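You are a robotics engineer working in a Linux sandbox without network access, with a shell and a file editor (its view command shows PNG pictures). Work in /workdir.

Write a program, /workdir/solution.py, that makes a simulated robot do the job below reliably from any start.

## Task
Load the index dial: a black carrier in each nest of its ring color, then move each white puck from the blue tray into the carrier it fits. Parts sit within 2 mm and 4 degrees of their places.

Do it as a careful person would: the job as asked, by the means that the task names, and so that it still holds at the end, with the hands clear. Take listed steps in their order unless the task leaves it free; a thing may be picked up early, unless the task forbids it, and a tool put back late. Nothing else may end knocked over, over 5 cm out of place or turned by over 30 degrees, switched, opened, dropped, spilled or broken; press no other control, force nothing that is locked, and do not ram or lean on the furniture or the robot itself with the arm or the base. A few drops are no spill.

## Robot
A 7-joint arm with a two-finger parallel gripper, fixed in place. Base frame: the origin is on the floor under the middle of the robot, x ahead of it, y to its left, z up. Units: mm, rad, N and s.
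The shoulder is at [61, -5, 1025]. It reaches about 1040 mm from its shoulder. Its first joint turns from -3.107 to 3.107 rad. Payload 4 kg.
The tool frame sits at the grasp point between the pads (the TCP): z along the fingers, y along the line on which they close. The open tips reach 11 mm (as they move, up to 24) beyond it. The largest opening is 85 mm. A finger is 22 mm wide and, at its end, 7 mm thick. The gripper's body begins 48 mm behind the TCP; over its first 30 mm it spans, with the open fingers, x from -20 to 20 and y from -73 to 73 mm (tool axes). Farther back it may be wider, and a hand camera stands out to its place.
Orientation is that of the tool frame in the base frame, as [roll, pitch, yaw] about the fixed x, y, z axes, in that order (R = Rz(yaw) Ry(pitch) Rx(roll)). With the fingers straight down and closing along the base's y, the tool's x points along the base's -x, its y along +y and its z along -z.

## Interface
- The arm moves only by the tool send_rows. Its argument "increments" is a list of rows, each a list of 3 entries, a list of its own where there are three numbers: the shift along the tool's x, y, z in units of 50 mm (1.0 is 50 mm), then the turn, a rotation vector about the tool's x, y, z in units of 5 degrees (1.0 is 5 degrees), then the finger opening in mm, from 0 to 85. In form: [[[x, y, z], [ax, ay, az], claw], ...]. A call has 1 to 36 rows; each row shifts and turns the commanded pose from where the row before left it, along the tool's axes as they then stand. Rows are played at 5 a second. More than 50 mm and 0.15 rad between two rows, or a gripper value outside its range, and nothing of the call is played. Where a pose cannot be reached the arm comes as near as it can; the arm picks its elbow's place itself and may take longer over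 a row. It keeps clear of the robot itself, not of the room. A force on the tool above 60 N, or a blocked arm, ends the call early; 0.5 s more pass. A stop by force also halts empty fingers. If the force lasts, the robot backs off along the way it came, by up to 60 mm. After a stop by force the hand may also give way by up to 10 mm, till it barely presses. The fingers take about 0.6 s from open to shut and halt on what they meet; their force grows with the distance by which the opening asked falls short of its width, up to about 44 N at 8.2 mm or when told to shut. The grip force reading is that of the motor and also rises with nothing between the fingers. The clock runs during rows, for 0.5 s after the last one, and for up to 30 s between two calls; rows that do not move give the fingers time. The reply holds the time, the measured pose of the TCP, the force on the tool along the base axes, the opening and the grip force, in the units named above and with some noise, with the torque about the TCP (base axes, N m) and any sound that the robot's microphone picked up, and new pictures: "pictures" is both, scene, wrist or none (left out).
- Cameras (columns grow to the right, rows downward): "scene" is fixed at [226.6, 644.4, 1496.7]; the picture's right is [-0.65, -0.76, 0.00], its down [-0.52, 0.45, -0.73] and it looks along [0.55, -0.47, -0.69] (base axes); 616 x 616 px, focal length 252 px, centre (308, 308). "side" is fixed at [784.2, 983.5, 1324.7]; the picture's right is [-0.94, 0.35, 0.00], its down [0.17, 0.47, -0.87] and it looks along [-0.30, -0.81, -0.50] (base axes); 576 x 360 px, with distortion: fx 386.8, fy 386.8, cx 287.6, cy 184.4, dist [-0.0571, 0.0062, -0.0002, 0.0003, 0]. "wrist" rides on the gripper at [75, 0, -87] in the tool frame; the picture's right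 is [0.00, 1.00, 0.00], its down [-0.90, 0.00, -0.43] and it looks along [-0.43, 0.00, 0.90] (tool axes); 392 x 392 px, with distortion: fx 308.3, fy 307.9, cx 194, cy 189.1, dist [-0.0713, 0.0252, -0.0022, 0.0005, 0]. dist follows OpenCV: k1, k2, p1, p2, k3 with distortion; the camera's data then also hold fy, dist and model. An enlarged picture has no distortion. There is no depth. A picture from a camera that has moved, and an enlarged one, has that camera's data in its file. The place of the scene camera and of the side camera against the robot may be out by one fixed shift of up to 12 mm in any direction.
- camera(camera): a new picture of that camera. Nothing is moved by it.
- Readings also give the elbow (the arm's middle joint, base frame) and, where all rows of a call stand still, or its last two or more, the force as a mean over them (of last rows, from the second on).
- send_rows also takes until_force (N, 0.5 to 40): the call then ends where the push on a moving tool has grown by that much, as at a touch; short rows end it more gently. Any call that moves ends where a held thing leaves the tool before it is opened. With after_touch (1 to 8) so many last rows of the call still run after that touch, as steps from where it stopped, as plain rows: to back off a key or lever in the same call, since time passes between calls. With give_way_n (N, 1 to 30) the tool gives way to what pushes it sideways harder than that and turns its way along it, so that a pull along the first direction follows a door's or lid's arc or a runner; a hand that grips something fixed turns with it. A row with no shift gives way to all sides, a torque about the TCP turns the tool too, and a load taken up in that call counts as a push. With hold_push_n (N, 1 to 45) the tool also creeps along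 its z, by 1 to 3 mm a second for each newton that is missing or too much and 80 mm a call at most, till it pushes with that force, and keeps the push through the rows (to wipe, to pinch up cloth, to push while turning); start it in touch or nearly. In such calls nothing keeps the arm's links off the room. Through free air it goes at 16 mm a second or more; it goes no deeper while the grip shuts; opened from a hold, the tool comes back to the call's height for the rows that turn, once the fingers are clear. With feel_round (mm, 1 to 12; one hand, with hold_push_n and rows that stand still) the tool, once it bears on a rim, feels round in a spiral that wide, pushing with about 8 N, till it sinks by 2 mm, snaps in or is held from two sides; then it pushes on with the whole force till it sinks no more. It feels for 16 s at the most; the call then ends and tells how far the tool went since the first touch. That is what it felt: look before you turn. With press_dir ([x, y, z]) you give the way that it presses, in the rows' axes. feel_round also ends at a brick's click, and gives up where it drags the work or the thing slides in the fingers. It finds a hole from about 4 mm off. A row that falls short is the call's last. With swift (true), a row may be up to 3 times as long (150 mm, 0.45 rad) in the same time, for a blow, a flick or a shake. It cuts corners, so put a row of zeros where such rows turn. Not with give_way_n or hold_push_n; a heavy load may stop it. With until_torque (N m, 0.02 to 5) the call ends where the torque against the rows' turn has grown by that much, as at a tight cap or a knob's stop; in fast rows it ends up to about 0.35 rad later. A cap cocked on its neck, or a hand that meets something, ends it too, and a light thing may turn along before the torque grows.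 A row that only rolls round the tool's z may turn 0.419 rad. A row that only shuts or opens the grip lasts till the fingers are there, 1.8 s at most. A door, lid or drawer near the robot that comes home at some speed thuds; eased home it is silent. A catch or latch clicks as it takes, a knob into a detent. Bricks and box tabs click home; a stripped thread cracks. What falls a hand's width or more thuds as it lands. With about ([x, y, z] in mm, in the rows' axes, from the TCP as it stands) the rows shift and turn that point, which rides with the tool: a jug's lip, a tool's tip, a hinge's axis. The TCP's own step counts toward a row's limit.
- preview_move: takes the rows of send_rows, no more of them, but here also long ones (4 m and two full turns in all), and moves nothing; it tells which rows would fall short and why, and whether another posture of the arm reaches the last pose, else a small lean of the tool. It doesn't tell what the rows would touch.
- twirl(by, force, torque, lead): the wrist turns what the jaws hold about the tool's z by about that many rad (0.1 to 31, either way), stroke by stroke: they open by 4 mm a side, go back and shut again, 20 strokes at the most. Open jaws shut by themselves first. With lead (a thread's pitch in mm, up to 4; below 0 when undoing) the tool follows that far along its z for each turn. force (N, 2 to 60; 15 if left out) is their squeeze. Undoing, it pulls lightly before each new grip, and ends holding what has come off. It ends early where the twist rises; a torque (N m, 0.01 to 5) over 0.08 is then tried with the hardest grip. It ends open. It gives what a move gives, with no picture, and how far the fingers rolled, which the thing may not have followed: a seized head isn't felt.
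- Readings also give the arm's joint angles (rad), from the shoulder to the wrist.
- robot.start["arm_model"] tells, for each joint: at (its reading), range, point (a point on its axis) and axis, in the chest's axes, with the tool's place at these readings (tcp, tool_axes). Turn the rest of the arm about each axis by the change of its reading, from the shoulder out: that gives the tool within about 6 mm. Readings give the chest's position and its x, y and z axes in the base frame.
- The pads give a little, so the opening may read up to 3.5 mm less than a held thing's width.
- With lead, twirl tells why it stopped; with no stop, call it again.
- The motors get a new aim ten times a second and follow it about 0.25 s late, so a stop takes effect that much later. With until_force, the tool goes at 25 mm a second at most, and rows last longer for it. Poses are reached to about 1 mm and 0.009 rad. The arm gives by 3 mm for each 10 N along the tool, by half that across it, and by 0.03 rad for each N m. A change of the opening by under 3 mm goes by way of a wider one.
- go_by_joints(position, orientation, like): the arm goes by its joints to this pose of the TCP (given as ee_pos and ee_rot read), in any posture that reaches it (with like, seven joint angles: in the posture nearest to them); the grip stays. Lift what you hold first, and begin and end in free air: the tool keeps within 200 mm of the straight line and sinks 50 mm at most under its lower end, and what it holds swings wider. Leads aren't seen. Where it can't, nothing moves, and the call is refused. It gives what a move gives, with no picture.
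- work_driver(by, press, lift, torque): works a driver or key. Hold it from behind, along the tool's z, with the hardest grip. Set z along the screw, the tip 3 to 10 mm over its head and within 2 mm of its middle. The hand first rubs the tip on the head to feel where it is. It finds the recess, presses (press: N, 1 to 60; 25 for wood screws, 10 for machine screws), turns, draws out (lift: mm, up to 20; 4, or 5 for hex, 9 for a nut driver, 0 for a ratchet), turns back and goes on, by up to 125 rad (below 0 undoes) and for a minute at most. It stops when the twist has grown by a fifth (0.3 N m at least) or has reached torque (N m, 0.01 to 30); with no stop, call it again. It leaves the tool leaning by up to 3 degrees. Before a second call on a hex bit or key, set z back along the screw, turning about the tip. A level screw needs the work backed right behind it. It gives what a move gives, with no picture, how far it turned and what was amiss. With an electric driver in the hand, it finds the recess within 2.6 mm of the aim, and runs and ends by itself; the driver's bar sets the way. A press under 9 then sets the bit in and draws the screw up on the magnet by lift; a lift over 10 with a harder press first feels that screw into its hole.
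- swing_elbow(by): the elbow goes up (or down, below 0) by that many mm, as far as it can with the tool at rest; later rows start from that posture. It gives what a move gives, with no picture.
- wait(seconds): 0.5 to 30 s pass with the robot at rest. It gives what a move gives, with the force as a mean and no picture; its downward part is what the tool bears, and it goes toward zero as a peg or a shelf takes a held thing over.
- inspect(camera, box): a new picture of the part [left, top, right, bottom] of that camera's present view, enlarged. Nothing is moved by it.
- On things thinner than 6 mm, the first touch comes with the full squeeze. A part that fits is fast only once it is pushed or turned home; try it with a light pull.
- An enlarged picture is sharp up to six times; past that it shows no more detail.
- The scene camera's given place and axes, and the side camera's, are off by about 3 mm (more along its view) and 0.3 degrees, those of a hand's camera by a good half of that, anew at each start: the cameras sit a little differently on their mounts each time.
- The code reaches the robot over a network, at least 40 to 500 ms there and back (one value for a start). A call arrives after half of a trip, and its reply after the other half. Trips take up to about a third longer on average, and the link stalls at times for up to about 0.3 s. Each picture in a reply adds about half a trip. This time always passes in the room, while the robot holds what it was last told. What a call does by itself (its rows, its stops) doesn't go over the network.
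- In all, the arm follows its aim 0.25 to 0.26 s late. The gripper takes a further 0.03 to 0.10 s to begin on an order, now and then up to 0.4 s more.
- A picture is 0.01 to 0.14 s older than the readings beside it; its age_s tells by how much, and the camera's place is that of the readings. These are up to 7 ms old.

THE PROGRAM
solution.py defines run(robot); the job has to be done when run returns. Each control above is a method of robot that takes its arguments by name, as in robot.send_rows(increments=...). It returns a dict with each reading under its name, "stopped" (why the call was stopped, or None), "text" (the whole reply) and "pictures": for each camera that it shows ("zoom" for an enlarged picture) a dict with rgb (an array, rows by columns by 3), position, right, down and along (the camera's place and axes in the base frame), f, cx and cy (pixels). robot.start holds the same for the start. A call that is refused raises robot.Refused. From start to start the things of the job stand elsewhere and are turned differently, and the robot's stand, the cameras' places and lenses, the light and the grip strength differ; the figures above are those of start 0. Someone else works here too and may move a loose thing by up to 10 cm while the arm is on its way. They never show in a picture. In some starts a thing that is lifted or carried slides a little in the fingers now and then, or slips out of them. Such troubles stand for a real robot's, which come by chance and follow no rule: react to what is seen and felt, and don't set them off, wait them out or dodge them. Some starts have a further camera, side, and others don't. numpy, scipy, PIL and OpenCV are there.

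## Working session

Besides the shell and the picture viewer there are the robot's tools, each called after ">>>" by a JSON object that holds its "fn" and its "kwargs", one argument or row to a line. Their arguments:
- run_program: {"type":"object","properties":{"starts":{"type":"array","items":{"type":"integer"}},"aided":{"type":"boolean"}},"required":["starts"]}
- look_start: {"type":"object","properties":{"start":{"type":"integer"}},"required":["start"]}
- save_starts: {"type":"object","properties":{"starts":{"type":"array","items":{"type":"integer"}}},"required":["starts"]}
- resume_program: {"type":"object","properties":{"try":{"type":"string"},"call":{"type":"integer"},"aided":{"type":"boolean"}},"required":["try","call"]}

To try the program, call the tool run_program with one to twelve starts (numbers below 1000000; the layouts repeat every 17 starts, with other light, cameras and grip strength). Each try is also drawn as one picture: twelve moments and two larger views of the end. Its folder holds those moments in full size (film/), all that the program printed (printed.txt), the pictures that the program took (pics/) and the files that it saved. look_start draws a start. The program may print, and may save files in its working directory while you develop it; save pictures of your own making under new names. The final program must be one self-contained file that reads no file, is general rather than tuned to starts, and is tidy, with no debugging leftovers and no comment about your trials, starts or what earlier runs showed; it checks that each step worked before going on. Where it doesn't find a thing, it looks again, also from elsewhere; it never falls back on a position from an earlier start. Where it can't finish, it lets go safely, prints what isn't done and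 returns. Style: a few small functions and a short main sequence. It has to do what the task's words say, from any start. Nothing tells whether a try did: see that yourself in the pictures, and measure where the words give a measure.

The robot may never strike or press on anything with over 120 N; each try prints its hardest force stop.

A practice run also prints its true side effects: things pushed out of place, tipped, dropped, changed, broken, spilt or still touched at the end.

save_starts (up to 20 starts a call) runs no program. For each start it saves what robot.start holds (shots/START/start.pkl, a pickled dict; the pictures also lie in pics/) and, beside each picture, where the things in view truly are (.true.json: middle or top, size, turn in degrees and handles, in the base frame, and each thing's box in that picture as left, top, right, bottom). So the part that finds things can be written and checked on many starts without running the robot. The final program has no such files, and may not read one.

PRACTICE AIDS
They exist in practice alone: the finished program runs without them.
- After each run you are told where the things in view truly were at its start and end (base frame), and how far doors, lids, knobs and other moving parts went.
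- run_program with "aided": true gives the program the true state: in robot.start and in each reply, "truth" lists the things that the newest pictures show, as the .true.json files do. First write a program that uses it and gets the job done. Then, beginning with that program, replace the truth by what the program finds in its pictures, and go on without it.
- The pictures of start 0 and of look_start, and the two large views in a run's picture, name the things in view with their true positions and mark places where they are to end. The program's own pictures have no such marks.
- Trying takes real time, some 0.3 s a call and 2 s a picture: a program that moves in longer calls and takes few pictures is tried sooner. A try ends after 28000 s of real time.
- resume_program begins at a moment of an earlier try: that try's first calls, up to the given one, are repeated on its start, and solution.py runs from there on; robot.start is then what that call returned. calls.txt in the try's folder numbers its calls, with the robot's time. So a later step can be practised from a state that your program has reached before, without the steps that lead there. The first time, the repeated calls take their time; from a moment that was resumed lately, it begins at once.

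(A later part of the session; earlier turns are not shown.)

```bash
cd /workdir; cut -c1-100 runs/004_start0/printed.txt | head -52 | sed 's/F \[.*//' ; python3 - <<'E'
import pickle,cv2,numpy as np
log=pickle.load(open('runs/004_start0/log.pkl','rb'))
ims=[list(r['pictures'].values())[0]['rgb'] for r in log if r['pictures']][4:]
ims=[cv2.copyMakeBorder(cv2.resize(i,None,fx=392/i.shape[1],fy=392/i.shape[1]),0,392,0,0,0)[:392] for i in ims]
print(len(ims))
while len(ims)%5: ims.append(ims[0]*0)
cv2.imwrite('my/a.png',np.vstack([np.hstack(ims[k:k+5]) for k in range(0,len(ims),5)])[...,::-1])
print([t for t in log[-2].get('truth',[]) if 'small' in t['name']])
print([t for t in log[-1].get('truth',[]) if 'small' in t['name']])
E
```

```text
cal 10.6 [507.7  98.2 929.2] err [-0.3  0.2 -0. ] [ 3. -1.  4.] 
cal 13.6 [606.3  98.2 926.9] err [-0.9 -0.1  0.8] [2. 0. 3.] 
cal 16.4 [537.9  72.2 935.1] err [ 0.5 -0.3  1.6] [-1.  1.  0.] 
cal 20.4 [537.9 124.2 935.1] err [0.3 1.4 0. ] [ 2. -0.  3.] 
far 22.2 [573.8  66.  905. ] err [-1.6  1.3 -0.7] [-5.  1. -2.] 
down 23.4 [573.8  66.  880. ] err [-0.5  1.3 -0.6] [ 3. -0. -2.] 
   fix 24.5 [574.2  64.6 880. ] err [-0.5  0.6  0.3] [ 1. -1. -2.] 
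       true err [-0.1 -0.8  0.3]
   fix 25.6 [574.3  65.4 880. ] err [-0.1  0.9 -0.9] [ 1. -1. -2.] 
       true err [ 0.4  0.3 -0.9]
   fix 26.7 [573.9  65.1 880. ] err [-0.1  0.  -0.6] [ 1. -1. -2.] 
       true err [ 0.  -0.9 -0.6]
   fix 27.8 [573.9  66.  880. ] err [-0.2  0.7 -0.7] [ 1. -1. -2.] 
       true err [-0.1  0.7 -0.7]
down 29.5 [573.9  66.  872. ] err [0.  0.9 0.3] [ 1. -1. -2.] 
       true err [ 0.1  0.9 -7.7]
far 33.2 [486.9 142.1 905. ] err [ 0.2 -0.8  0.7] [ 1. -3. -1.] 
down 34.3 [486.9 142.1 880. ] err [-0.1 -1.3  0.3] [ 1. -2. -2.] 
   fix 35.4 [487.  143.3 880. ] err [-0.1 -0.5  0. ] [ 1. -2. -2.] 
       true err [-0.   0.7  0. ]
   fix 36.5 [487.  142.6 880. ] err [-0.   0.1  0.1] [ 3. -3. -2.] 
       true err [0.1 0.6 0.1]
   fix 37.7 [487.  141.9 880. ] err [-0.6 -0.2 -0.3] [ 3. -3. -2.] 
       true err [-0.5 -0.4 -0.3]
   fix 38.8 [487.5 142.3 880. ] err [-0.5  0.4 -0.2] [ 3. -3. -2.] 
       true err [ 0.1  0.6 -0.2]
down 40.5 [487.5 142.3 872. ] err [-0.4  0.2  0.1] [ 1. -2. -2.] 
       true err [ 0.2  0.4 -7.9]
far 42.6 [569.5 130.3 905. ] err [ 0.6 -0.2 -0.8] [ 1.  0. -4.] 
down 43.7 [569.5 130.3 880. ] err [ 0.4 -0.4 -0.1] [ 1.  0. -4.] 
   fix 44.8 [569.2 130.8 880. ] err [-0.1 -0.3  0.2] [ 1. -2. -4.] 
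       true err [-0.4  0.2  0.2]
   fix 45.9 [569.6 130.6 880. ] err [ 0.2 -0.8  0.3] [ 1. -2. -4.] 
       true err [ 0.3 -0.5  0.3]
   fix 47.0 [569.3 131.1 880. ] err [0.4 0.1 0.3] [ 1. -2. -4.] 
       true err [0.2 0.9 0.3]
   fix 48.1 [569.1 130.2 880. ] err [0.8 0.1 0. ] [ 1. -2. -4.] 
       true err [ 0.4 -0.   0. ]
down 49.9 [569.1 130.2 872. ] err [-0.1  0.1 -0.3] [ 1.  0. -4.] 
       true err [-0.5 -0.  -8.3]
far 52.4 [615.5 142.4 905. ] err [-0.5  0.1 -1.1] [ 0. -4. -0.] 
down 53.6 [615.5 142.4 880. ] err [-1.   0.8 -1.3] [-1.  1. -0.] 
   fix 54.8 [616.5 141.6 880. ] err [-0.6  1.  -0.7] [-1.  1.  2.] 
       true err [ 0.4  0.2 -0.7]
   fix 55.9 [616.1 141.5 880. ] err [-0.3  1.2 -0.7] [-1.  1.  2.] 
       true err [ 0.3  0.3 -0.7]
   fix 57.0 [615.8 141.2 880. ] err [-0.7  0.7 -0.7] [-1.  1.  2.] 
       true err [-0.4 -0.5 -0.7]
   fix 58.1 [616.3 141.7 880. ] err [-0.4  1.1 -0.9] [-1.  1.  2.] 
       true err [ 0.4  0.4 -0.9]
down 59.8 [616.3 141.7 872. ] err [-0.5  0.3 -0.7] [-1.  1.  2.] 
       true err [ 0.3 -0.4 -8.7]
24
[{'name': 'small test carrier', 'centre': [554.0, 164.0, 836.0], 'size': [58.0, 58.0, 18.0], 'yaw': 131.0, 'tilt': 0, 'foot_top_z': [827.0, 845.0]}, {'name': 'small test puck', 'centre': [554.0, 164.0, 849.0], 'size': [36.0, 36.0, 19.0], 'yaw': -94.0, 'tilt': 0, 'foot_top_z': [840.0, 859.0]}, {'name': 'small test carrier', 'centre': [632.0, 553.0, 804.0], 'size': [58.0, 58.0, 18.0], 'yaw': 24.0, 'tilt': 0, 'foot_top_z': [795.0, 813.0]}, {'name': 'small test puck', 'centre': [579.0, -81.0, 808.0], 'size': [36.0, 36.0, 19.0], 'yaw': -74.0, 'tilt': 0, 'foot_top_z': [799.0, 818.0]}]
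[{'name': 'small test carrier', 'centre': [554.0, 164.0, 836.0], 'size': [58.0, 58.0, 18.0], 'yaw': 131.0, 'tilt': 0, 'foot_top_z': [827.0, 845.0]}, {'name': 'small test puck', 'centre': [554.0, 164.0, 849.0], 'size': [36.0, 36.0, 19.0], 'yaw': -94.0, 'tilt': 0, 'foot_top_z': [840.0, 859.0]}, {'name': 'small test carrier', 'centre': [632.0, 553.0, 804.0], 'size': [58.0, 58.0, 18.0], 'yaw': 24.0, 'tilt': 0, 'foot_top_z': [795.0, 813.0]}, {'name': 'small test puck', 'centre': [579.0, -81.0, 808.0], 'size': [36.0, 36.0, 19.0], 'yaw': -74.0, 'tilt': 0, 'foot_top_z': [799.0, 818.0]}]
```

View /workdir/my/a.png

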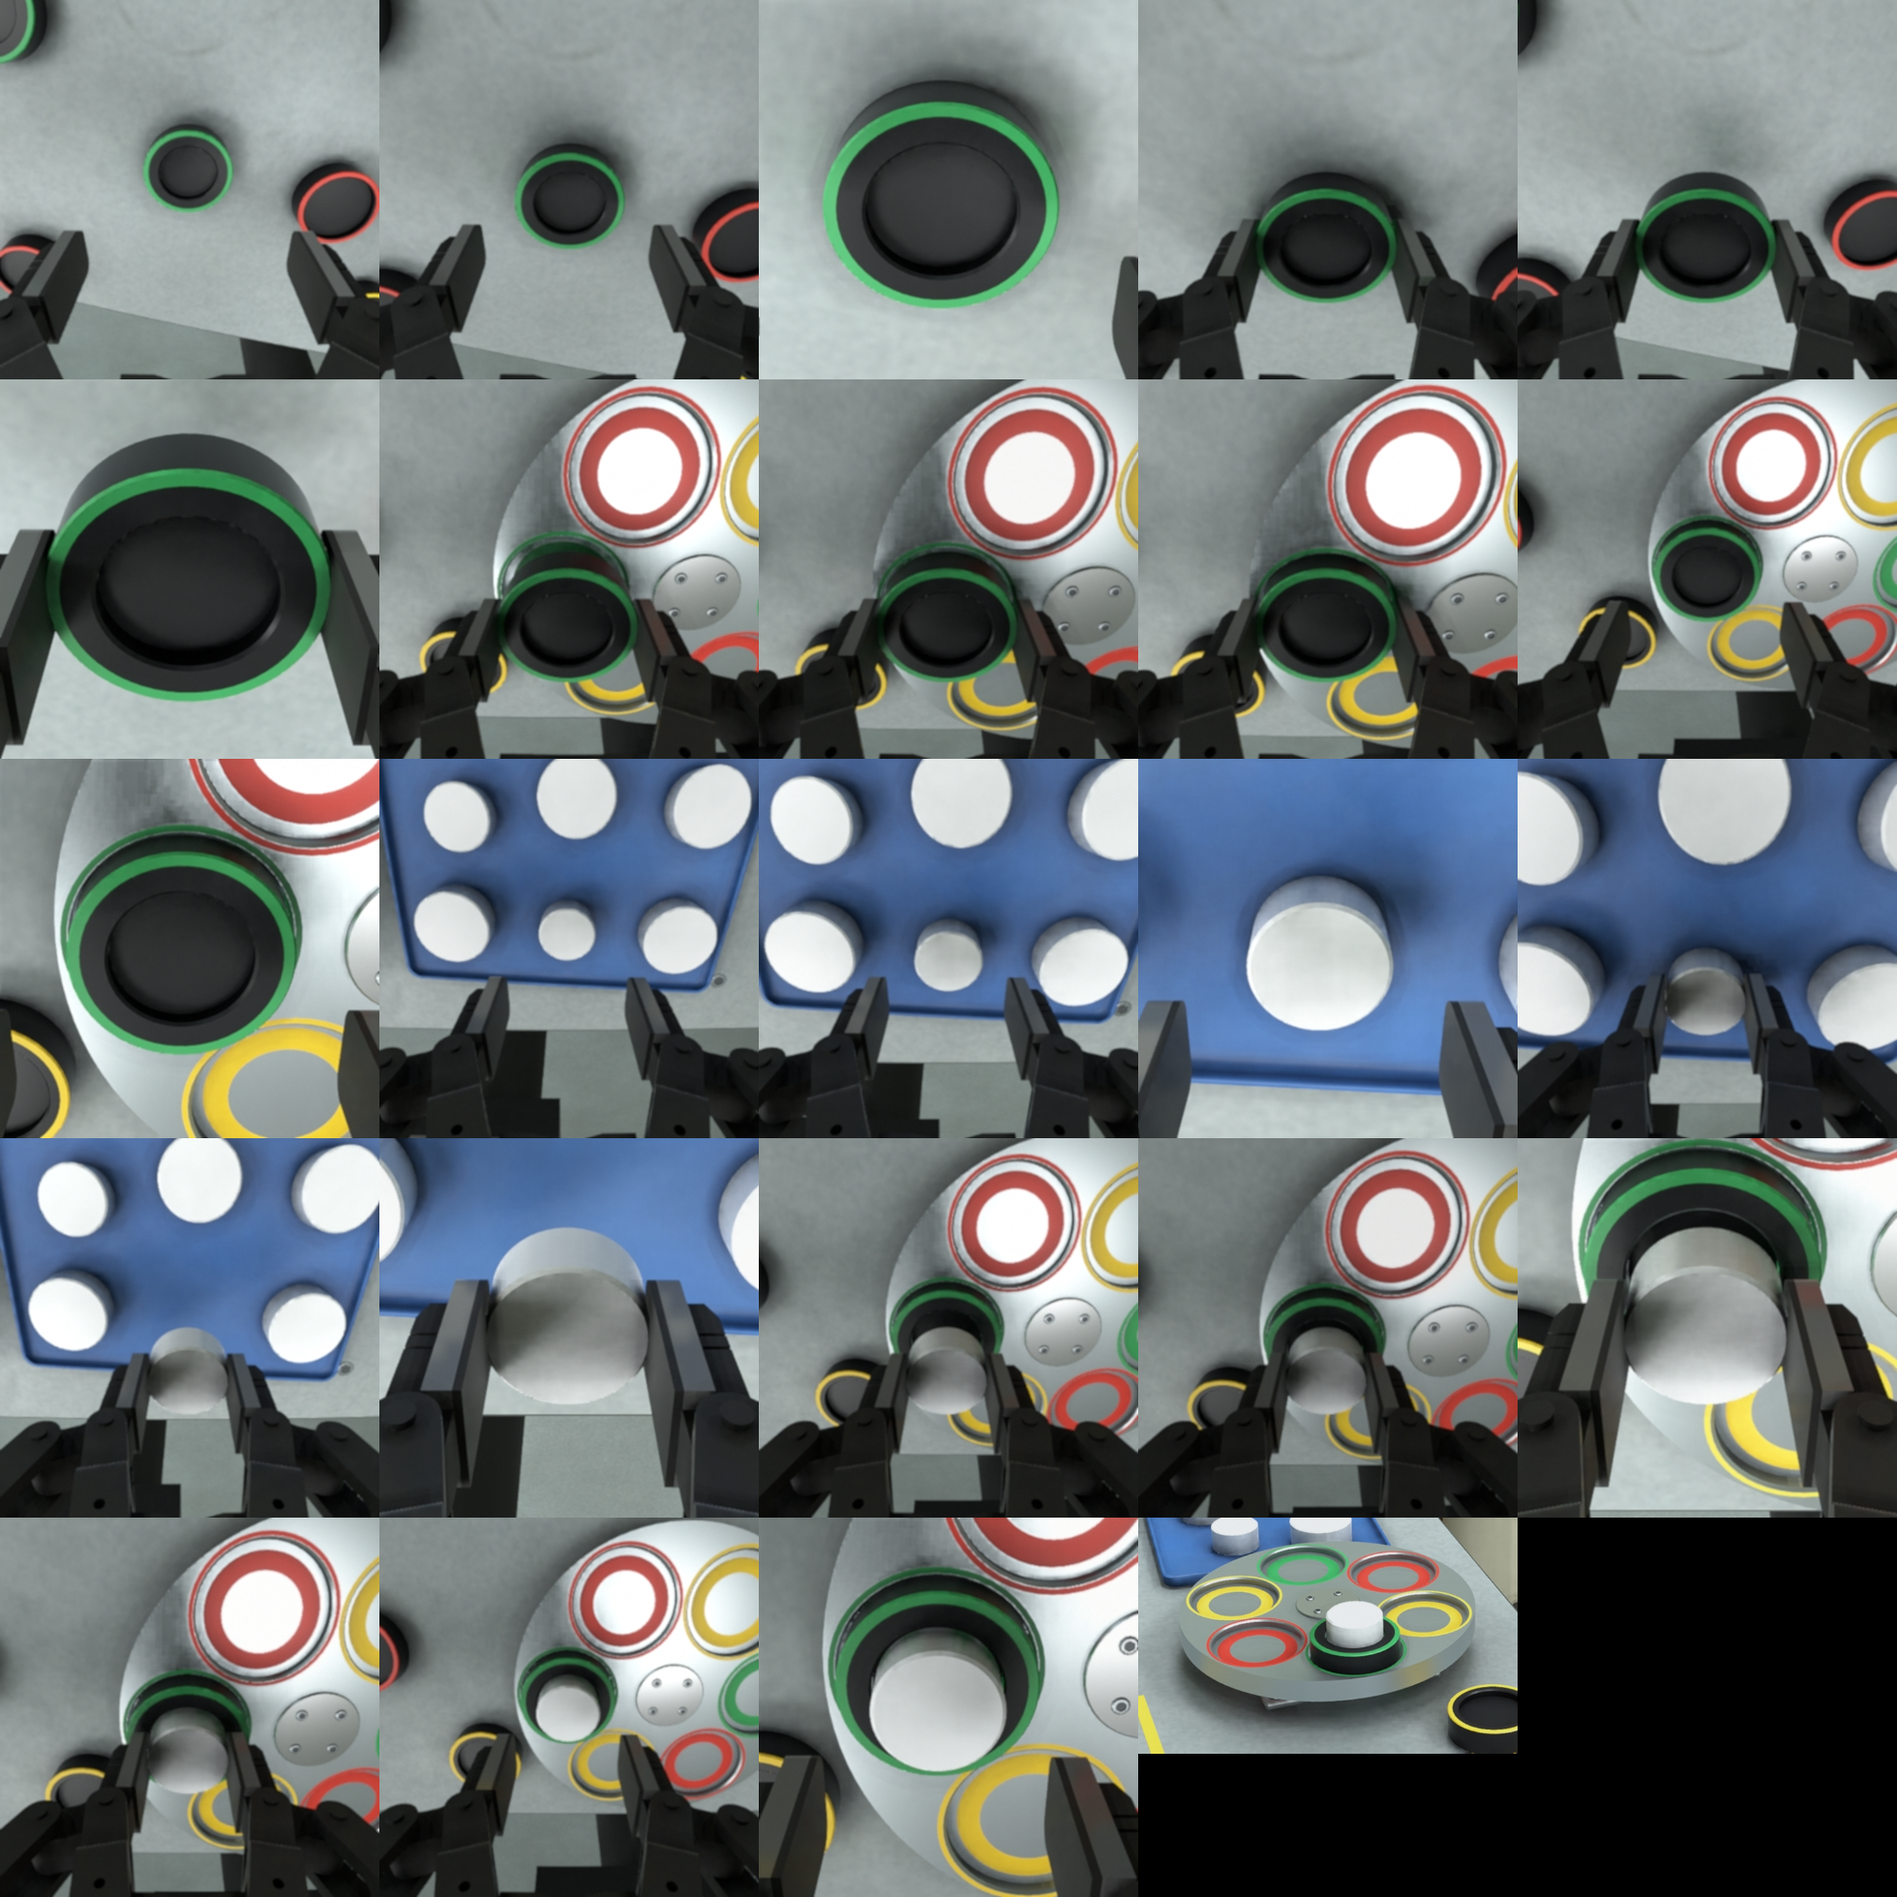

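```bash
cd /workdir; cat > geo2.py <<'E'
import pickle,numpy as np,cv2
from scipy.spatial.transform import Rotation as Rot
log=pickle.load(open('runs/004_start0/log.pkl','rb'))
for k,r in enumerate(log):
    if r['pictures'] and 'ee_pos' in r:
        p=r['pictures']['wrist']
        R=Rot.from_euler('xyz',r['ee_rot']).as_matrix()
        print(k,r['tag'],np.round(R.T@(p['position']-r['ee_pos']),2), np.round(R.T@p['along'],4),np.round(R.T@p['right'],4),p['age_s'])
    elif r['pictures']:
        print(k,'   zoom',np.round(r['pictures']['zoom']['position']-p['position'],2))
E
python3 geo2.py
```

```text
0 cal [ 75.22  -0.49 -87.25] [-0.4292  0.0012  0.9033] [-0.0012  1.     -0.0018] 0.038
1 cal [ 75.44  -0.55 -87.4 ] [-4.294e-01  4.000e-04  9.031e-01] [ 8.e-04  1.e+00 -2.e-04] 0.038
2 cal [ 75.45  -0.13 -87.19] [-0.4302  0.0017  0.9027] [ 0.001   1.     -0.0014] 0.044
3 cal [ 74.79  -0.37 -87.43] [-0.4289 -0.0019  0.9034] [-0.0011  1.      0.0018] 0.026
32  [ 75.3   -0.33 -87.33] [-4.297e-01  6.000e-04  9.030e-01] [-9.0e-04  1.0e+00 -1.2e-03] 0.046
33  [ 7.550e+01  4.000e-02 -8.733e+01] [-4.301e-01  1.000e-04  9.028e-01] [-1.3e-03  1.0e+00 -8.0e-04] 0.042
34    zoom [0.1 0.  0.1]
36 grip [ 75.69   0.1  -87.23] [-4.298e-01 -2.000e-04  9.029e-01] [-1.1e-03  1.0e+00 -3.0e-04] 0.032
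37 held [ 7.528e+01  8.000e-02 -8.733e+01] [-4.297e-01 -2.000e-04  9.030e-01] [-1.2e-03  1.0e+00 -4.0e-04] 0.035
38    zoom [ 0.   0.2 -0.2]
39  [ 75.34  -0.44 -87.43] [-4.294e-01  1.000e-04  9.031e-01] [-1.1e-03  1.0e+00 -7.0e-04] 0.034
40  [ 75.34  -0.64 -87.22] [-4.296e-01  6.000e-04  9.030e-01] [-5.e-04  1.e+00 -9.e-04] 0.033
41 seat [ 7.524e+01 -4.000e-02 -8.733e+01] [-4.297e-01 -2.000e-04  9.029e-01] [-6.e-04  1.e+00 -2.e-04] 0.048
43  [ 75.3  -0.4 -87.2] [-4.294e-01 -2.000e-04  9.031e-01] [-9.e-04  1.e+00 -2.e-04] 0.023
44    zoom [ 0.2  0.1 -0.5]
45  [ 75.42  -0.38 -87.45] [-4.289e-01 -1.000e-04  9.033e-01] [-5.e-04  1.e+00 -2.e-04] 0.023
46  [ 75.72  -0.6  -87.15] [-4.290e-01  3.000e-04  9.034e-01] [-7.e-04  1.e+00 -6.e-04] 0.025
47    zoom [-0.1  0.   0.2]
49 grip [ 75.33  -0.28 -87.15] [-4.283e-01  1.000e-04  9.037e-01] [-2.e-04  1.e+00 -2.e-04] 0.024
50 held [ 74.92  -0.5  -87.35] [-4.284e-01  4.000e-04  9.037e-01] [-9.e-04  1.e+00 -8.e-04] 0.027
51    zoom [ 0.  -0.1 -0.3]
52  [ 75.33  -0.2  -87.45] [-4.285e-01 -4.000e-04  9.036e-01] [-0.001  1.     0.   ] 0.043
53  [ 75.33  -0.18 -87.35] [-4.291e-01  4.000e-04  9.033e-01] [-3.e-04  1.e+00 -7.e-04] 0.03
54    zoom [0.1 0.1 0.3]
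55 seat [ 75.32  -0.57 -87.55] [-4.285e-01  6.000e-04  9.036e-01] [-4.e-04  1.e+00 -1.e-03] 0.045
57  [ 75.3   -0.37 -87.4 ] [-4.294e-01  5.000e-04  9.031e-01] [-7.e-04  1.e+00 -1.e-03] 0.034
58    zoom [0.  0.1 0.1]
60    zoom [152.8 819.4 319. ]
```

```bash
cd /workdir; mkdir -p src; cat > src/a_see.py <<'E'
"""Load the index dial: carriers into the nests of their colour, then pucks into the carriers.

Lengths are in mm and angles in rad, in the base frame. Everything is found with the hand camera.
"""
from dataclasses import dataclass, replace

import cv2
import numpy as np
from scipy.ndimage import gaussian_filter1d, map_coordinates, maximum_filter
from scipy.optimize import least_squares
from scipy.spatial.transform import Rotation

UP = np.array([0.0, 0.0, 1.0])

# The parts. A carrier's ring colour tells the size of its pocket.
CARRIER_RADIUS, CARRIER_HEIGHT, CARRIER_RING = 29.0, 18.0, (25.3, 29.0)
PUCK_RADIUS = {"green": 18.0, "yellow": 21.0, "red": 24.0}
PUCK_HEIGHT, PUCK_CHAMFER = 19.0, 1.0
SEAT_DEPTH = 5.0  # of a nest, and of a carrier's pocket
TRAY_FLOOR = 4.0

# The dial.
DIAL_RADIUS, NEST_PITCH, NEST_RING = 101.0, 66.0, (18.1, 25.5)
NEST_ABOVE_TABLE = 32.0

# Weights of red, green and blue that bring out each paint.
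PAINT = {"red": (1.0, -0.5, -0.5), "green": (-0.5, 1.0, -0.5), "yellow": (0.5, 0.5, -1.0)}


@dataclass(eq=False)
class Part:
    """A carrier or a puck, placed by the middle of its top face and by its axis."""
    kind: str
    colour: str
    top: np.ndarray
    axis: np.ndarray
    match: float = 0.0  # share of its outline that the pictures bear out

    @property
    def radius(self):
        return CARRIER_RADIUS if self.kind == "carrier" else PUCK_RADIUS[self.colour]

    @property
    def height(self):
        return CARRIER_HEIGHT if self.kind == "carrier" else PUCK_HEIGHT

    @property
    def foot(self):
        return self.top - self.height * self.axis

    @property
    def tilt(self):
        return np.arccos(min(1.0, self.axis[2]))


def unit(v):
    return v / np.linalg.norm(v, axis=-1, keepdims=True)


def apart(a, b):
    """Distance between two points as seen from above."""
    return float(np.hypot(a[0] - b[0], a[1] - b[1]))


def heading(angle):
    return np.stack([np.cos(angle), np.sin(angle), np.zeros_like(angle)], -1)


def ramp(value, low, high):
    return np.clip((value - low) / (high - low), 0.0, 1.0)


# ---------------------------------------------------------------- seeing

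class View:
    """One picture; `mount` is the shift and turn that correct its camera's stated place."""

    def __init__(self, picture, mount):
        axes = np.array([picture["right"], picture["down"], picture["along"]])
        self.picture = picture
        self.origin = picture["position"] + mount[:3] @ axes
        self.axes = Rotation.from_rotvec(mount[3:]).as_matrix() @ axes
        self.focal = np.array([picture["f"], picture.get("fy", picture["f"])])
        self.centre = np.array([picture["cx"], picture["cy"]])
        self.lens = np.array(picture.get("dist", np.zeros(5)))
        self.rgb = picture["rgb"].astype(np.float32)

    def pixels(self, points):
        local = (points - self.origin) @ self.axes.T
        depth = np.maximum(local[..., 2], 1.0)
        x, y = local[..., 0] / depth, local[..., 1] / depth
        k1, k2, p1, p2, k3 = self.lens
        r2 = x * x + y * y
        gain = 1 + r2 * (k1 + r2 * (k2 + r2 * k3))
        bent = np.stack([x * gain + 2 * p1 * x * y + p2 * (r2 + 2 * x * x),
                         y * gain + 2 * p2 * x * y + p1 * (r2 + 2 * y * y)], -1)
        return bent * self.focal + self.centre

    def sample(self, image, points):
        """The image's values where these points show; NaN outside the picture."""
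        uv = self.pixels(points)
        return map_coordinates(image, [uv[..., 1], uv[..., 0]], order=1, cval=np.nan)

    def grain(self, point):
        """Size of a pixel at a point."""
        return np.linalg.norm(point - self.origin) / self.focal[0]

    def plane(self, z):
        """A square grid of points over what the picture shows at height z, and its step."""
        middle = self.origin + self.axes[2] * (z - self.origin[2]) / self.axes[2, 2]
        step = max(0.8, 1.1 * self.grain(middle))
        line = np.arange(-200, 201) * step
        x, y = np.meshgrid(line, line)
        return middle + np.stack([x, y, np.zeros_like(x)], -1), step

    def paint(self, colour):
        return self.rgb @ np.float32(PAINT[colour])

    def painted(self):
        """How surely each pixel is red, yellow or green."""
        warm = self.rgb[..., :2].max(-1)
        return ramp((warm - self.rgb.min(-1)) / (warm + 20), 0.16, 0.32) * (warm > self.rgb[..., 2])

    def black(self):
        return ramp(-self.rgb.max(-1), -125, -85) * (1 - self.painted())

    def whiteness(self):
        return self.rgb.min(-1)


def spokes(axis, count=72):
    """Directions all round an axis."""
    first = unit(np.cross([0.0, 1.0, 0.0], axis))
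    angle = np.linspace(0, 2 * np.pi, count, endpoint=False)[:, None]
    return np.cos(angle) * first + np.sin(angle) * np.cross(axis, first)


def band_mean(image, step, inner, outer):
    """Mean of a top-down image over a ring round each of its points."""
    line = np.arange(-int(outer / step) - 1, int(outer / step) + 2) * step
    r = np.hypot(*np.meshgrid(line, line))
    band = ramp(r, inner - step / 2, inner + step / 2) * ramp(-r, -outer - step / 2, -outer + step / 2)
    return cv2.filter2D(np.nan_to_num(image).astype(np.float32), -1, band / band.sum())


def peaks(score, grid, step, least):
    """The local bests of a top-down score, as (score, point)."""
    best = (score == maximum_filter(score, int(30 / step) | 1)) & (score > least)
    return list(zip(score[best], grid[best]))


def ring_colour(view, centre, radius):
    points = centre + radius * spokes(UP)
    red, green, blue = (np.nanmedian(view.sample(view.rgb[..., c], points)) for c in range(3))
    if green > red:
        return "green"
    return "yellow" if green - blue > 0.4 * (red - blue) else "red"


def rim_edges(view, image, centre, directions, radius, reach, signed=True):
    """Points within `reach` of a circle where the image brightens most going outward."""
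    step = 0.1
    blur = max(0.25, 0.7 * view.grain(centre))
    radii = radius + np.arange(-reach - blur, reach + blur, step)
    points = centre + directions[:, None] * radii[None, :, None]
    slope = gaussian_filter1d(view.sample(image, points), blur / step, axis=1, order=1, mode="nearest")
    slope = np.nan_to_num(slope if signed else np.abs(slope)) * blur / step
    best = slope.argmax(1)
    clear = (best > blur / step) & (best < len(radii) - 1 - blur / step) & (slope.max(1) > 2.0)
    return points[np.arange(len(points)), best][clear]


def rim_misses(origin, rays, centre, axis, radius):
    """By how much lines of sight miss a circle, in the circle's plane."""
    hits = origin + rays * (((centre - origin) @ axis) / (rays @ axis))[:, None]
    return np.linalg.norm(hits - centre, axis=1) - radius


def outline(view, part, reach):
    """The edges seen of a part, as (lines of sight, depth under its top, radius), and how many were sought."""
    around = spokes(part.axis)
    if part.kind == "carrier":
        rims = [(view.paint(part.colour), around, 0.0, CARRIER_RING[0], True)]
    else:
        facing = around @ (view.origin - part.top) > part.radius
        rims = [(-view.whiteness(), around[~facing], PUCK_CHAMFER, part.radius, False),
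                (-view.whiteness(), around[facing], PUCK_HEIGHT - PUCK_CHAMFER, part.radius, False)]
    found = []
    for image, directions, depth, radius, signed in rims:
        if len(directions):
            edges = rim_edges(view, image, part.top - depth * part.axis, directions, radius, reach, signed)
            found.append((view.origin, edges - view.origin, depth, radius))
    return found, len(around)


def fit_part(views, guess, rise=0.3, lean=0.005, reaches=(4.0, 2.0, 1.2)):
    """Fit a part to its edges; `rise` and `lean` tell how far its height and axis may differ from the guess."""
    def posed(x):
        return replace(guess, top=guess.top + x[:3], axis=unit(guess.axis + [x[3], x[4], 0.0]))

    def misses(x):
        part = posed(x)
        return np.concatenate([rim_misses(origin, rays, part.top - depth * part.axis, part.axis, radius)
                               for origin, rays, depth, radius in edges])

    def cost(x):
        miss = misses(x) / 0.4
        return np.r_[miss / (1 + miss ** 2) ** 0.25, x / [30.0, 30.0, rise, lean, lean]]

    x = np.zeros(5)
    for reach in reaches:
        seen = [outline(view, posed(x), reach) for view in views]
        edges = [rim for rims, _ in seen for rim in rims]
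        x = least_squares(cost, x, x_scale=[1, 1, 1, 0.03, 0.03]).x
    slack = max(0.4, 0.5 * views[0].grain(guess.top))
    return replace(posed(x), match=np.sum(np.abs(misses(x)) < slack) / sum(count for _, count in seen))


def carrier_guesses(view, z):
    """Painted rings round a black middle at height z."""
    grid, step = view.plane(z)
    ring = band_mean(view.sample(view.painted(), grid), step, *CARRIER_RING)
    middle = band_mean(view.sample(view.black(), grid), step, -step, CARRIER_RING[0] - 2)
    return [Part("carrier", ring_colour(view, point, np.mean(CARRIER_RING)), point, UP, score)
            for score, point in peaks(ring * middle, grid, step, 0.25)]


def puck_guesses(view, z):
    """White discs of a puck's size at height z."""
    grid, step = view.plane(z)
    white = view.sample(view.whiteness(), grid)
    dx, dy = (np.nan_to_num(cv2.Sobel(white, -1, *order)) / 8 for order in ((1, 0), (0, 1)))
    size = np.hypot(dx, dy) + 4.0
    guesses = []
    for colour, radius in PUCK_RADIUS.items():
        line = np.arange(-int(radius / step) - 2, int(radius / step) + 3) * step
        x, y = np.meshgrid(line, line)
        r = np.hypot(x, y) + 1e-6
        band = np.clip(1.2 - np.abs(r - radius + 0.3) / step, 0, 1)
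        inward = -band / band.sum() / r
        edge = cv2.filter2D(dx / size, -1, inward * x) + cv2.filter2D(dy / size, -1, inward * y)
        bright = band_mean(ramp(white, 90, 140), step, -step, radius - 2)
        guesses += [Part("puck", colour, point, UP, score)
                    for score, point in peaks(edge * bright, grid, step, 0.4)]
    return guesses


def find_nests(view):
    """The six painted nest floors as (colour, middle), at whatever height they lie; or None."""
    best, nests = 0.0, None
    for z in view.origin[2] - np.geomspace(200, 520, 28):
        grid, step = view.plane(z)
        paint = view.sample(view.painted(), grid)
        bare = view.sample(1 - view.painted() - view.black() / 2, grid)
        score = band_mean(paint, step, *NEST_RING) * band_mean(bare, step, -step, NEST_RING[0] - 1)
        rings = sorted(peaks(score, grid, step, 0.4), key=lambda ring: -ring[0])[:6]
        if len(rings) == 6:
            scores, points = map(np.array, zip(*rings))
            spread = np.linalg.norm(points - points.mean(0), axis=1)
            if np.abs(spread - NEST_PITCH).max() < 4 and scores.sum() > best:
                best = scores.sum()
                points = view.origin + (points - view.origin) * NEST_PITCH / spread.mean()
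                nests = [(ring_colour(view, p, np.mean(NEST_RING)), p) for p in points]
    return nests


def fit_dial(pictures, nests):
    """Fit the nests and the camera's mount together; gives the nests, the mount and the share of edges that agree."""
    middle = np.mean([point for _, point in nests], axis=0)
    angles = np.array([np.arctan2(*(point - middle)[1::-1]) for _, point in nests])
    turn = np.angle(np.exp(6j * angles).mean()) / 6
    angles = np.round((angles - turn) / (np.pi / 3)) * np.pi / 3

    def floors(x):
        return x[6:9] + NEST_PITCH * heading(angles + x[9])

    def misses(x):
        views, centres = [View(picture, x[:6]) for picture in pictures], floors(x)
        return np.concatenate([rim_misses(views[i].origin, sights @ views[i].axes, centres[n], UP, x[10])
                               for i, n, sights in edges])

    def cost(x):
        miss = misses(x) / 0.3
        return np.r_[miss / (1 + miss ** 2) ** 0.25, x[:3] / 3.0, x[3:6] / 0.005]

    x = np.r_[np.zeros(6), middle, turn, NEST_RING[0]]
    for reach in (8.0, 5.0, 2.5, 1.5):
        edges = []
        for i, picture in enumerate(pictures):
            view = View(picture, x[:6])
            for n, ((colour, _), centre) in enumerate(zip(nests, floors(x))):
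                points = rim_edges(view, view.paint(colour), centre, spokes(UP), NEST_RING[0], reach)
                edges.append((i, n, (points - view.origin) @ view.axes.T))
        x = least_squares(cost, x, x_scale="jac").x
    match = np.sum(np.abs(misses(x)) < 0.5) / (len(edges) * len(spokes(UP)))
    return [(colour, point) for (colour, _), point in zip(nests, floors(x))], x[:6], match
E
cat > t1.py <<'E'
import sys,pickle,json,time; sys.path.insert(0,'src')
from a_see import *
np.set_printoptions(precision=2,suppress=True,linewidth=200)
Z=np.zeros(6)
for i in range(17):
    s=pickle.load(open(f'shots/{i}/start.pkl','rb')); v=View(s['pictures']['wrist'],Z)
    th=[t for t in json.load(open(f'shots/{i}/pics/000_wrist.true.json'))['things'] if 'test' in t['name']]
    t0=time.time(); n=find_nests(v); t1=time.time()
    print(i,'dial',None if n is None else (np.mean([p for c,p in n],0),''.join(c[0] for c,p in n)),round(t1-t0,1))
    gs=carrier_guesses(v,813)+puck_guesses(v,818); o=[]
    for g in gs:
        f=fit_part([v],g)
        t=min(th,key=lambda t:apart(t['centre'],f.top))
        o.append('%s%s %.2f %.2f %s %.1f'%(f.kind[0],f.colour[0],g.match,f.match,t['name'][0],apart(t['centre'],f.top)))
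    print('     ',len(th),' | '.join(o))
log=pickle.load(open('runs/004_start0/log.pkl','rb'))
pics=[r['pictures']['wrist'] for r in log[:4]]
n=find_nests(View(pics[0],Z)); t0=time.time(); n,m,q=fit_dial(pics,n); print(np.mean([p for c,p in n],0),m[:3],m[3:]*1000,q,time.time()-t0)
np.save('m.npy',m)
E
python3 t1.py
```

```text
0 dial None 1.8
      12 cg 0.25 0.25 s 155.7 | pg 0.44 0.40 l 8.1 | pg 0.60 0.40 m 5.8 | pg 0.43 0.33 l 5.2 | pg 0.63 0.49 m 8.0 | pg 0.91 0.86 s 3.7 | pg 0.91 0.97 s 3.8 | pg 0.42 0.31 l 3.2 | pg 0.44 0.26 l 9.8 | pg 0.44 0.35 l 100.5 | pg 0.70 0.79 l 114.0 | pg 0.85 0.60 l 138.2 | pg 0.52 0.49 m 167.6 | py 0.90 0.90 m 3.9 | py 0.56 0.56 l 7.0 | py 0.90 0.88 m 3.6 | py 0.74 0.26 s 5.6 | py 0.77 0.35 s 6.3 | py 0.60 0.60 l 6.4 | py 0.52 0.51 l 111.9 | py 0.73 0.51 l 135.2 | py 0.50 0.29 m 164.0 | pr 0.41 0.33 m 56.5 | pr 0.79 0.42 m 5.6 | pr 0.91 0.90 l 3.7 | pr 0.77 0.32 m 6.7 | pr 0.92 0.90 l 3.6 | pr 0.42 0.29 s 102.6
1 dial (array([ 556.98, -104.27,  825.59]), 'rggyry') 1.8
      12 cy 0.28 0.10 s 223.2 | cy 0.28 0.08 s 168.6 | cr 0.94 1.00 l 3.5 | cg 0.88 0.82 s 3.1 | cy 0.92 1.00 m 3.4 | cy 0.87 0.99 m 3.4 | cr 0.89 0.92 l 3.8 | pg 0.92 0.86 s 3.0 | pg 0.43 0.10 l 18.0 | pg 0.53 0.58 s 271.3 | pg 0.42 0.33 s 278.7 | pg 0.46 0.36 s 119.3 | pg 0.42 0.32 l 83.9 | pg 0.82 0.69 s 94.3 | pg 0.89 0.57 l 123.7 | pg 0.55 0.42 s 135.8 | pg 0.41 0.40 l 136.3 | pg 0.87 0.71 l 116.9 | pg 0.65 0.74 s 111.4 | pg 0.80 0.54 s 127.0 | pg 0.46 0.40 s 58.0 | pg 0.41 0.42 s 107.5 | pg 0.45 0.38 m 43.8 | py 0.71 0.35 s 0.9 | py 0.47 0.19 l 6.8 | py 0.41 0.44 s 270.3 | py 0.44 0.25 s 77.0 | py 0.41 0.53 s 277.4 | py 0.65 0.47 s 97.0 | py 0.71 0.44 l 126.0 | py 0.45 0.62 s 137.3 | py 0.77 0.40 l 113.7 | py 0.46 0.49 s 111.4 | py 0.60 0.53 s 130.6 | py 0.42 0.32 s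 55.5 | py 0.41 0.38 m 45.1 | pr 0.79 0.78 l 3.1 | pr 0.41 0.49 s 92.4
2 dial (array([ 656.42, -101.47,  822.1 ]), 'ryrggy') 1.8
      12 cy 0.58 0.64 m 6.0 | cg 0.81 0.75 s 1.6 | pg 0.46 0.12 l 18.6 | pg 0.47 0.62 s 2.1 | pg 0.45 0.19 l 75.2 | pg 0.46 0.14 l 12.1 | pg 0.92 1.00 s 1.4 | pg 0.56 0.76 s 72.0 | pg 0.83 0.62 s 118.7 | pg 0.73 0.43 s 123.7 | pg 0.63 0.68 m 57.6 | pg 0.68 0.75 m 104.5 | pg 0.42 0.28 m 46.9 | py 0.48 0.14 l 20.5 | py 0.42 0.15 l 79.8 | py 0.50 0.08 l 11.8 | py 0.62 0.28 s 5.2 | py 0.42 0.51 s 72.9 | py 0.63 0.49 l 118.8 | py 0.46 0.43 m 61.0 | py 0.67 0.65 s 123.3 | py 0.50 0.62 m 107.5 | py 0.43 0.35 m 45.4 | pr 0.55 0.69 l 1.9 | pr 0.41 0.22 s 84.0 | pr 0.92 0.92 l 1.5 | pr 0.44 0.22 m 43.3
3 dial (array([506.13,  99.55, 823.27]), 'gyrgry') 1.9
      12 cg 0.29 0.14 s 132.3 | cy 0.29 0.12 s 188.8 | cy 0.91 0.49 m 1.6 | cy 0.82 0.46 m 0.9 | cg 0.89 0.43 s 1.1 | cr 0.92 0.51 l 1.3 | cg 0.84 0.54 s 1.4 | pg 0.45 0.31 s 105.4 | pg 0.90 0.75 s 3.5 | pg 0.42 0.33 l 73.8 | pg 0.51 0.78 s 68.2 | pg 0.86 0.54 l 112.3 | pg 0.43 0.33 m 137.4 | pg 0.85 0.62 m 101.3 | pg 0.56 0.56 m 87.0 | pg 0.41 0.38 m 80.9 | pg 0.40 0.47 m 63.9 | py 0.63 0.40 s 6.7 | py 0.67 0.42 l 115.2 | py 0.70 0.42 m 99.1 | py 0.40 0.49 m 83.6
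4 dial None 1.9
      12 cg 0.31 0.33 s 55.1 | cg 0.86 0.65 s 2.1 | pg 0.57 0.56 m 4.2 | pg 0.48 0.22 l 17.9 | pg 0.57 0.51 m 4.0 | pg 0.92 0.97 s 1.1 | pg 0.46 0.32 s 63.0 | pg 0.48 0.26 s 52.6 | pg 0.57 0.61 l 5.4 | pg 0.92 0.88 s 0.7 | pg 0.49 0.36 s 50.3 | pg 0.40 0.49 l 42.7 | pg 0.60 0.75 s 63.3 | pg 0.84 0.78 l 86.6 | pg 0.42 0.69 s 83.8 | pg 0.47 0.40 s 125.9 | pg 0.78 0.61 s 94.7 | pg 0.72 0.75 s 91.6 | pg 0.40 0.47 s 73.7 | py 0.91 0.99 m 0.7 | py 0.53 0.54 l 3.5 | py 0.91 0.99 m 1.2 | py 0.81 0.35 s 3.7 | py 0.72 0.69 l 2.9 | py 0.76 0.43 s 3.5 | py 0.45 0.65 s 65.3 | py 0.70 0.57 l 87.1 | py 0.41 0.40 l 125.6 | py 0.68 0.62 s 96.0 | py 0.56 0.58 s 92.1 | py 0.44 0.35 s 43.7 | pr 0.84 0.43 m 4.8 | pr 0.92 0.96 l 1.7 | pr 0.83 0.47 m 4.1 | pr 0.44 0.24 s 7.7 | pr 0.88 0.89 l 1.2
5 dial None 1.8
      12 cy 0.32 0.12 s 148.7 | cy 0.29 0.10 s 102.4 | cg 0.29 0.29 s 63.2 | cg 0.82 0.64 s 1.4 | cr 0.85 0.83 l 0.2 | cg 0.80 0.69 s 0.8 | cy 0.58 0.57 m 1.8 | pg 0.44 0.21 m 17.9 | pg 0.41 0.28 l 6.5 | pg 0.48 0.76 l 95.7 | pg 0.41 0.54 s 152.5 | pg 0.42 0.44 s 42.8 | pg 0.40 0.44 m 141.2 | py 0.65 1.00 m 0.5 | py 0.48 0.61 l 3.3 | py 0.41 0.42 s 52.0 | py 0.40 0.46 m 136.7 | pr 0.61 0.33 m 3.3 | pr 0.92 1.00 l 0.5 | pr 0.45 0.39 s 46.3
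6 dial (array([ 452.81, -100.79,  826.27]), 'ryggyr') 1.9
      12 cy 0.28 0.28 m 103.1 | cg 0.88 0.93 s 2.5 | cy 0.48 0.53 m 1.2 | pg 0.47 0.10 l 13.8 | pg 0.62 0.47 m 3.2 | pg 0.92 0.96 s 2.1 | pg 0.55 0.50 m 5.8 | pg 0.45 0.31 l 9.0 | pg 0.91 0.83 s 2.0 | pg 0.48 0.47 l 75.2 | pg 0.80 0.71 s 60.9 | pg 0.67 0.49 s 86.0 | pg 0.87 0.61 l 115.6 | pg 0.44 0.53 s 114.8 | pg 0.46 0.44 m 124.0 | pg 0.84 0.81 s 87.8 | pg 0.84 0.78 s 106.9 | pg 0.41 0.38 s 62.9 | pg 0.41 0.28 s 85.4 | pg 0.46 0.44 m 171.0 | pg 0.55 0.49 m 65.9 | py 0.52 0.44 l 3.5 | py 0.91 0.92 m 2.5 | py 0.73 0.24 s 5.7 | py 0.89 0.93 m 2.5 | py 0.56 0.54 l 1.5 | py 0.49 0.43 s 5.5 | py 0.59 0.61 s 61.2 | py 0.70 0.49 l 114.7 | py 0.56 0.64 s 87.0 | py 0.41 0.44 s 166.4 | py 0.47 0.57 m 123.1 | py 0.78 0.57 s 88.7 | py 0.40 0.29 s 109.9 | py 0.69 0.58 s 104.9 | py 0.45 0.38 m 178.9 | pr 0.92 0.96 l 2.9 | pr 0.74 0.31 m 6.2 | pr 0.68 0.29 m 6.3 | pr 0.42 0.24 m 48.9 | pr 0.93 0.94 l 2.4 | pr 0.42 0.36 s 52.0 | pr 0.44 0.40 s 9.0 | pr 0.43 0.38 s 156.0 | pr 0.41 0.43 m 121.7 | pr 0.47 0.44 m 178.4
7 dial None 1.8
      12 cy 0.73 0.62 m 2.2 | cy 0.83 0.61 m 4.9 | cg 0.80 0.50 s 2.6 | cr 0.86 0.56 l 4.9 | cr 0.85 0.58 l 3.6 | cg 0.77 0.56 s 3.4 | pg 0.73 0.60 m 142.5 | pg 0.46 0.47 m 55.0 | pg 0.40 0.35 l 64.0 | pg 0.41 0.42 s 101.2 | py 0.64 0.60 m 141.7 | py 0.51 0.39 m 52.2 | py 0.40 0.35 m 57.1 | pr 0.52 0.39 m 47.5
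8 dial None 2.0
      12 cy 0.92 1.00 m 4.7 | cg 0.87 0.60 s 5.1 | cr 0.93 0.96 l 4.9 | cg 0.90 0.61 s 4.1 | cr 0.92 0.89 l 4.5 | pg 0.69 0.69 m 67.9 | pg 0.76 0.92 m 103.8 | pg 0.43 0.47 m 87.5 | pg 0.42 0.46 m 108.8 | pg 0.41 0.50 m 123.0 | pg 0.43 0.39 s 169.6 | pg 0.41 0.46 s 165.4 | pg 0.42 0.67 s 185.2 | py 0.56 0.57 m 66.4 | py 0.64 0.64 m 105.5 | py 0.44 0.64 m 86.8 | py 0.47 0.40 s 168.1 | pr 0.42 0.33 m 63.6 | pr 0.57 0.57 s 172.6
9 dial None 1.9
      12 cg 0.27 0.24 m 121.8 | cy 0.94 1.00 m 2.4 | cg 0.87 1.00 s 2.1 | cr 0.94 1.00 l 1.7 | cg 0.89 1.00 s 2.2 | cy 0.87 1.00 m 1.9 | cr 0.87 0.97 l 1.3 | pg 0.44 0.35 s 50.2 | pg 0.43 0.26 l 43.7 | py 0.45 0.39 s 47.8 | py 0.49 0.29 l 43.4
10 dial None 1.9
      12 pg 0.44 0.60 l 8.8 | pg 0.48 0.49 m 1.7 | pg 0.45 0.24 l 21.6 | pg 0.57 0.51 m 2.9 | pg 0.90 1.00 s 2.4 | pg 0.63 1.00 s 3.6 | pg 0.44 0.60 l 10.2 | pg 0.41 0.33 l 131.5 | pg 0.42 0.46 l 81.9 | pg 0.41 0.42 l 166.7 | pg 0.42 0.18 m 204.3 | py 0.40 0.32 l 144.6 | py 0.59 1.00 m 2.4 | py 0.56 0.57 l 3.8 | py 0.77 1.00 m 2.3 | py 0.86 0.43 s 5.9 | py 0.63 0.53 s 3.7 | py 0.64 0.62 l 5.2 | py 0.43 0.31 l 128.2 | py 0.40 0.38 l 82.7 | py 0.42 0.22 m 201.0 | pr 0.52 0.50 m 3.0 | pr 0.89 0.97 l 1.9 | pr 0.73 0.58 m 3.0 | pr 0.55 0.25 s 5.5 | pr 0.46 0.42 s 5.1 | pr 0.90 1.00 l 2.8 | pr 0.40 0.26 m 170.5
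11 dial (array([554.33,  47.45, 824.44]), 'ygrgry') 1.9
      12 cg 0.29 0.17 s 197.1 | cg 0.29 0.10 s 196.2 | cg 0.31 0.11 s 139.2 | cy 0.94 1.00 m 0.6 | cr 0.94 1.00 l 0.1 | cg 0.91 1.00 s 0.8 | cr 0.87 0.76 l 0.4 | pg 0.93 0.85 s 1.0 | pg 0.47 0.54 s 264.8 | pg 0.45 0.31 s 110.3 | pg 0.82 0.71 s 106.6 | pg 0.88 0.57 l 141.5 | pg 0.41 0.49 s 143.8 | pg 0.87 0.69 m 134.4 | pg 0.42 0.72 m 158.4 | pg 0.42 0.40 m 273.6 | pg 0.40 0.49 m 207.2 | pg 0.56 0.54 m 101.7 | pg 0.42 0.35 l 227.2 | py 0.65 0.38 s 3.3 | py 0.48 0.39 l 2.9 | py 0.42 0.40 s 110.2 | py 0.59 0.43 s 109.2 | py 0.70 0.49 l 143.5 | py 0.70 0.53 m 135.1 | py 0.41 0.38 m 269.7 | pr 0.93 0.97 l 0.8 | pr 0.44 0.22 s 62.4 | pr 0.45 0.38 s 110.6
12 dial None 1.9
      12 cy 0.92 0.96 m 1.6 | cy 0.86 0.65 m 2.6 | cr 0.78 0.58 l 3.5 | cg 0.48 0.51 s 3.1 | cg 0.87 1.00 s 2.3 | pg 0.76 0.56 m 124.6 | pg 0.48 0.54 m 127.5 | pg 0.43 0.33 m 86.7 | pg 0.46 0.39 l 96.9 | pg 0.43 0.47 s 113.6 | pg 0.41 0.69 l 127.7 | pg 0.40 0.40 s 46.2 | py 0.73 0.57 m 124.4 | py 0.47 0.44 m 130.5 | py 0.41 0.46 m 87.5 | py 0.51 0.53 s 117.6 | py 0.40 0.29 s 44.2 | pr 0.57 0.69 l 117.3 | pr 0.42 0.26 s 46.8
13 dial None 2.0
      12 cg 0.65 0.46 s 2.8 | cy 0.74 0.53 m 1.9 | cy 0.84 0.50 m 1.8 | cg 0.77 0.47 s 3.7 | cr 0.84 0.50 l 1.8 | cy 0.45 0.46 l 3.2 | py 0.44 0.44 m 46.7 | pr 0.46 0.51 m 43.8 | pr 0.42 0.40 s 47.1
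14 dial (array([452.57, -53.19, 829.11]), 'yggrry') 1.9
      12 cr 0.79 0.82 l 0.6 | cg 0.70 0.82 s 0.6 | cy 0.41 0.58 m 0.6 | pg 0.48 0.12 m 4.4 | pg 0.41 0.11 l 7.5 | pg 0.90 0.99 s 1.6 | pg 0.76 0.57 s 115.4 | pg 0.83 0.60 l 157.0 | pg 0.86 0.47 s 99.4 | pg 0.84 0.49 s 66.8 | py 0.90 1.00 m 2.4 | py 0.47 0.15 l 12.7 | py 0.62 0.33 s 3.3 | py 0.50 0.39 s 117.9 | py 0.64 0.25 l 155.5 | py 0.73 0.46 s 103.6 | py 0.58 0.42 s 68.3 | pr 0.59 0.31 m 3.7 | pr 0.92 0.94 l 2.0
15 dial (array([602.57,  -0.8 , 827.61]), 'ryggry') 1.9
      12 cy 0.29 0.11 s 203.0 | cy 0.29 0.10 s 184.2 | cy 0.29 0.10 s 163.0 | cy 0.29 0.12 s 143.4 | cg 0.34 0.26 s 97.0 | cy 0.91 1.00 m 1.2 | cy 0.81 0.68 m 1.3 | cr 0.84 0.74 l 1.4 | cr 0.90 1.00 l 2.5 | cg 0.37 0.58 s 3.5 | pg 0.91 1.00 s 1.5 | pg 0.56 0.71 l 147.9 | pg 0.41 0.35 m 140.6 | pg 0.52 0.50 m 113.8 | py 0.73 0.31 s 3.8 | pr 0.47 0.28 s 9.5
16 dial None 1.9
      12 cy 0.68 0.74 m 1.1 | cr 0.89 1.00 l 2.0 | cg 0.86 1.00 s 1.8 | cg 0.95 1.00 s 2.2 | cr 0.62 0.60 l 1.6
[554.6   98.29 826.77] [-0.54 -2.08 -2.55] [ 0.67 -4.64  2.72] 0.9942129629629629 0.27300095558166504
```

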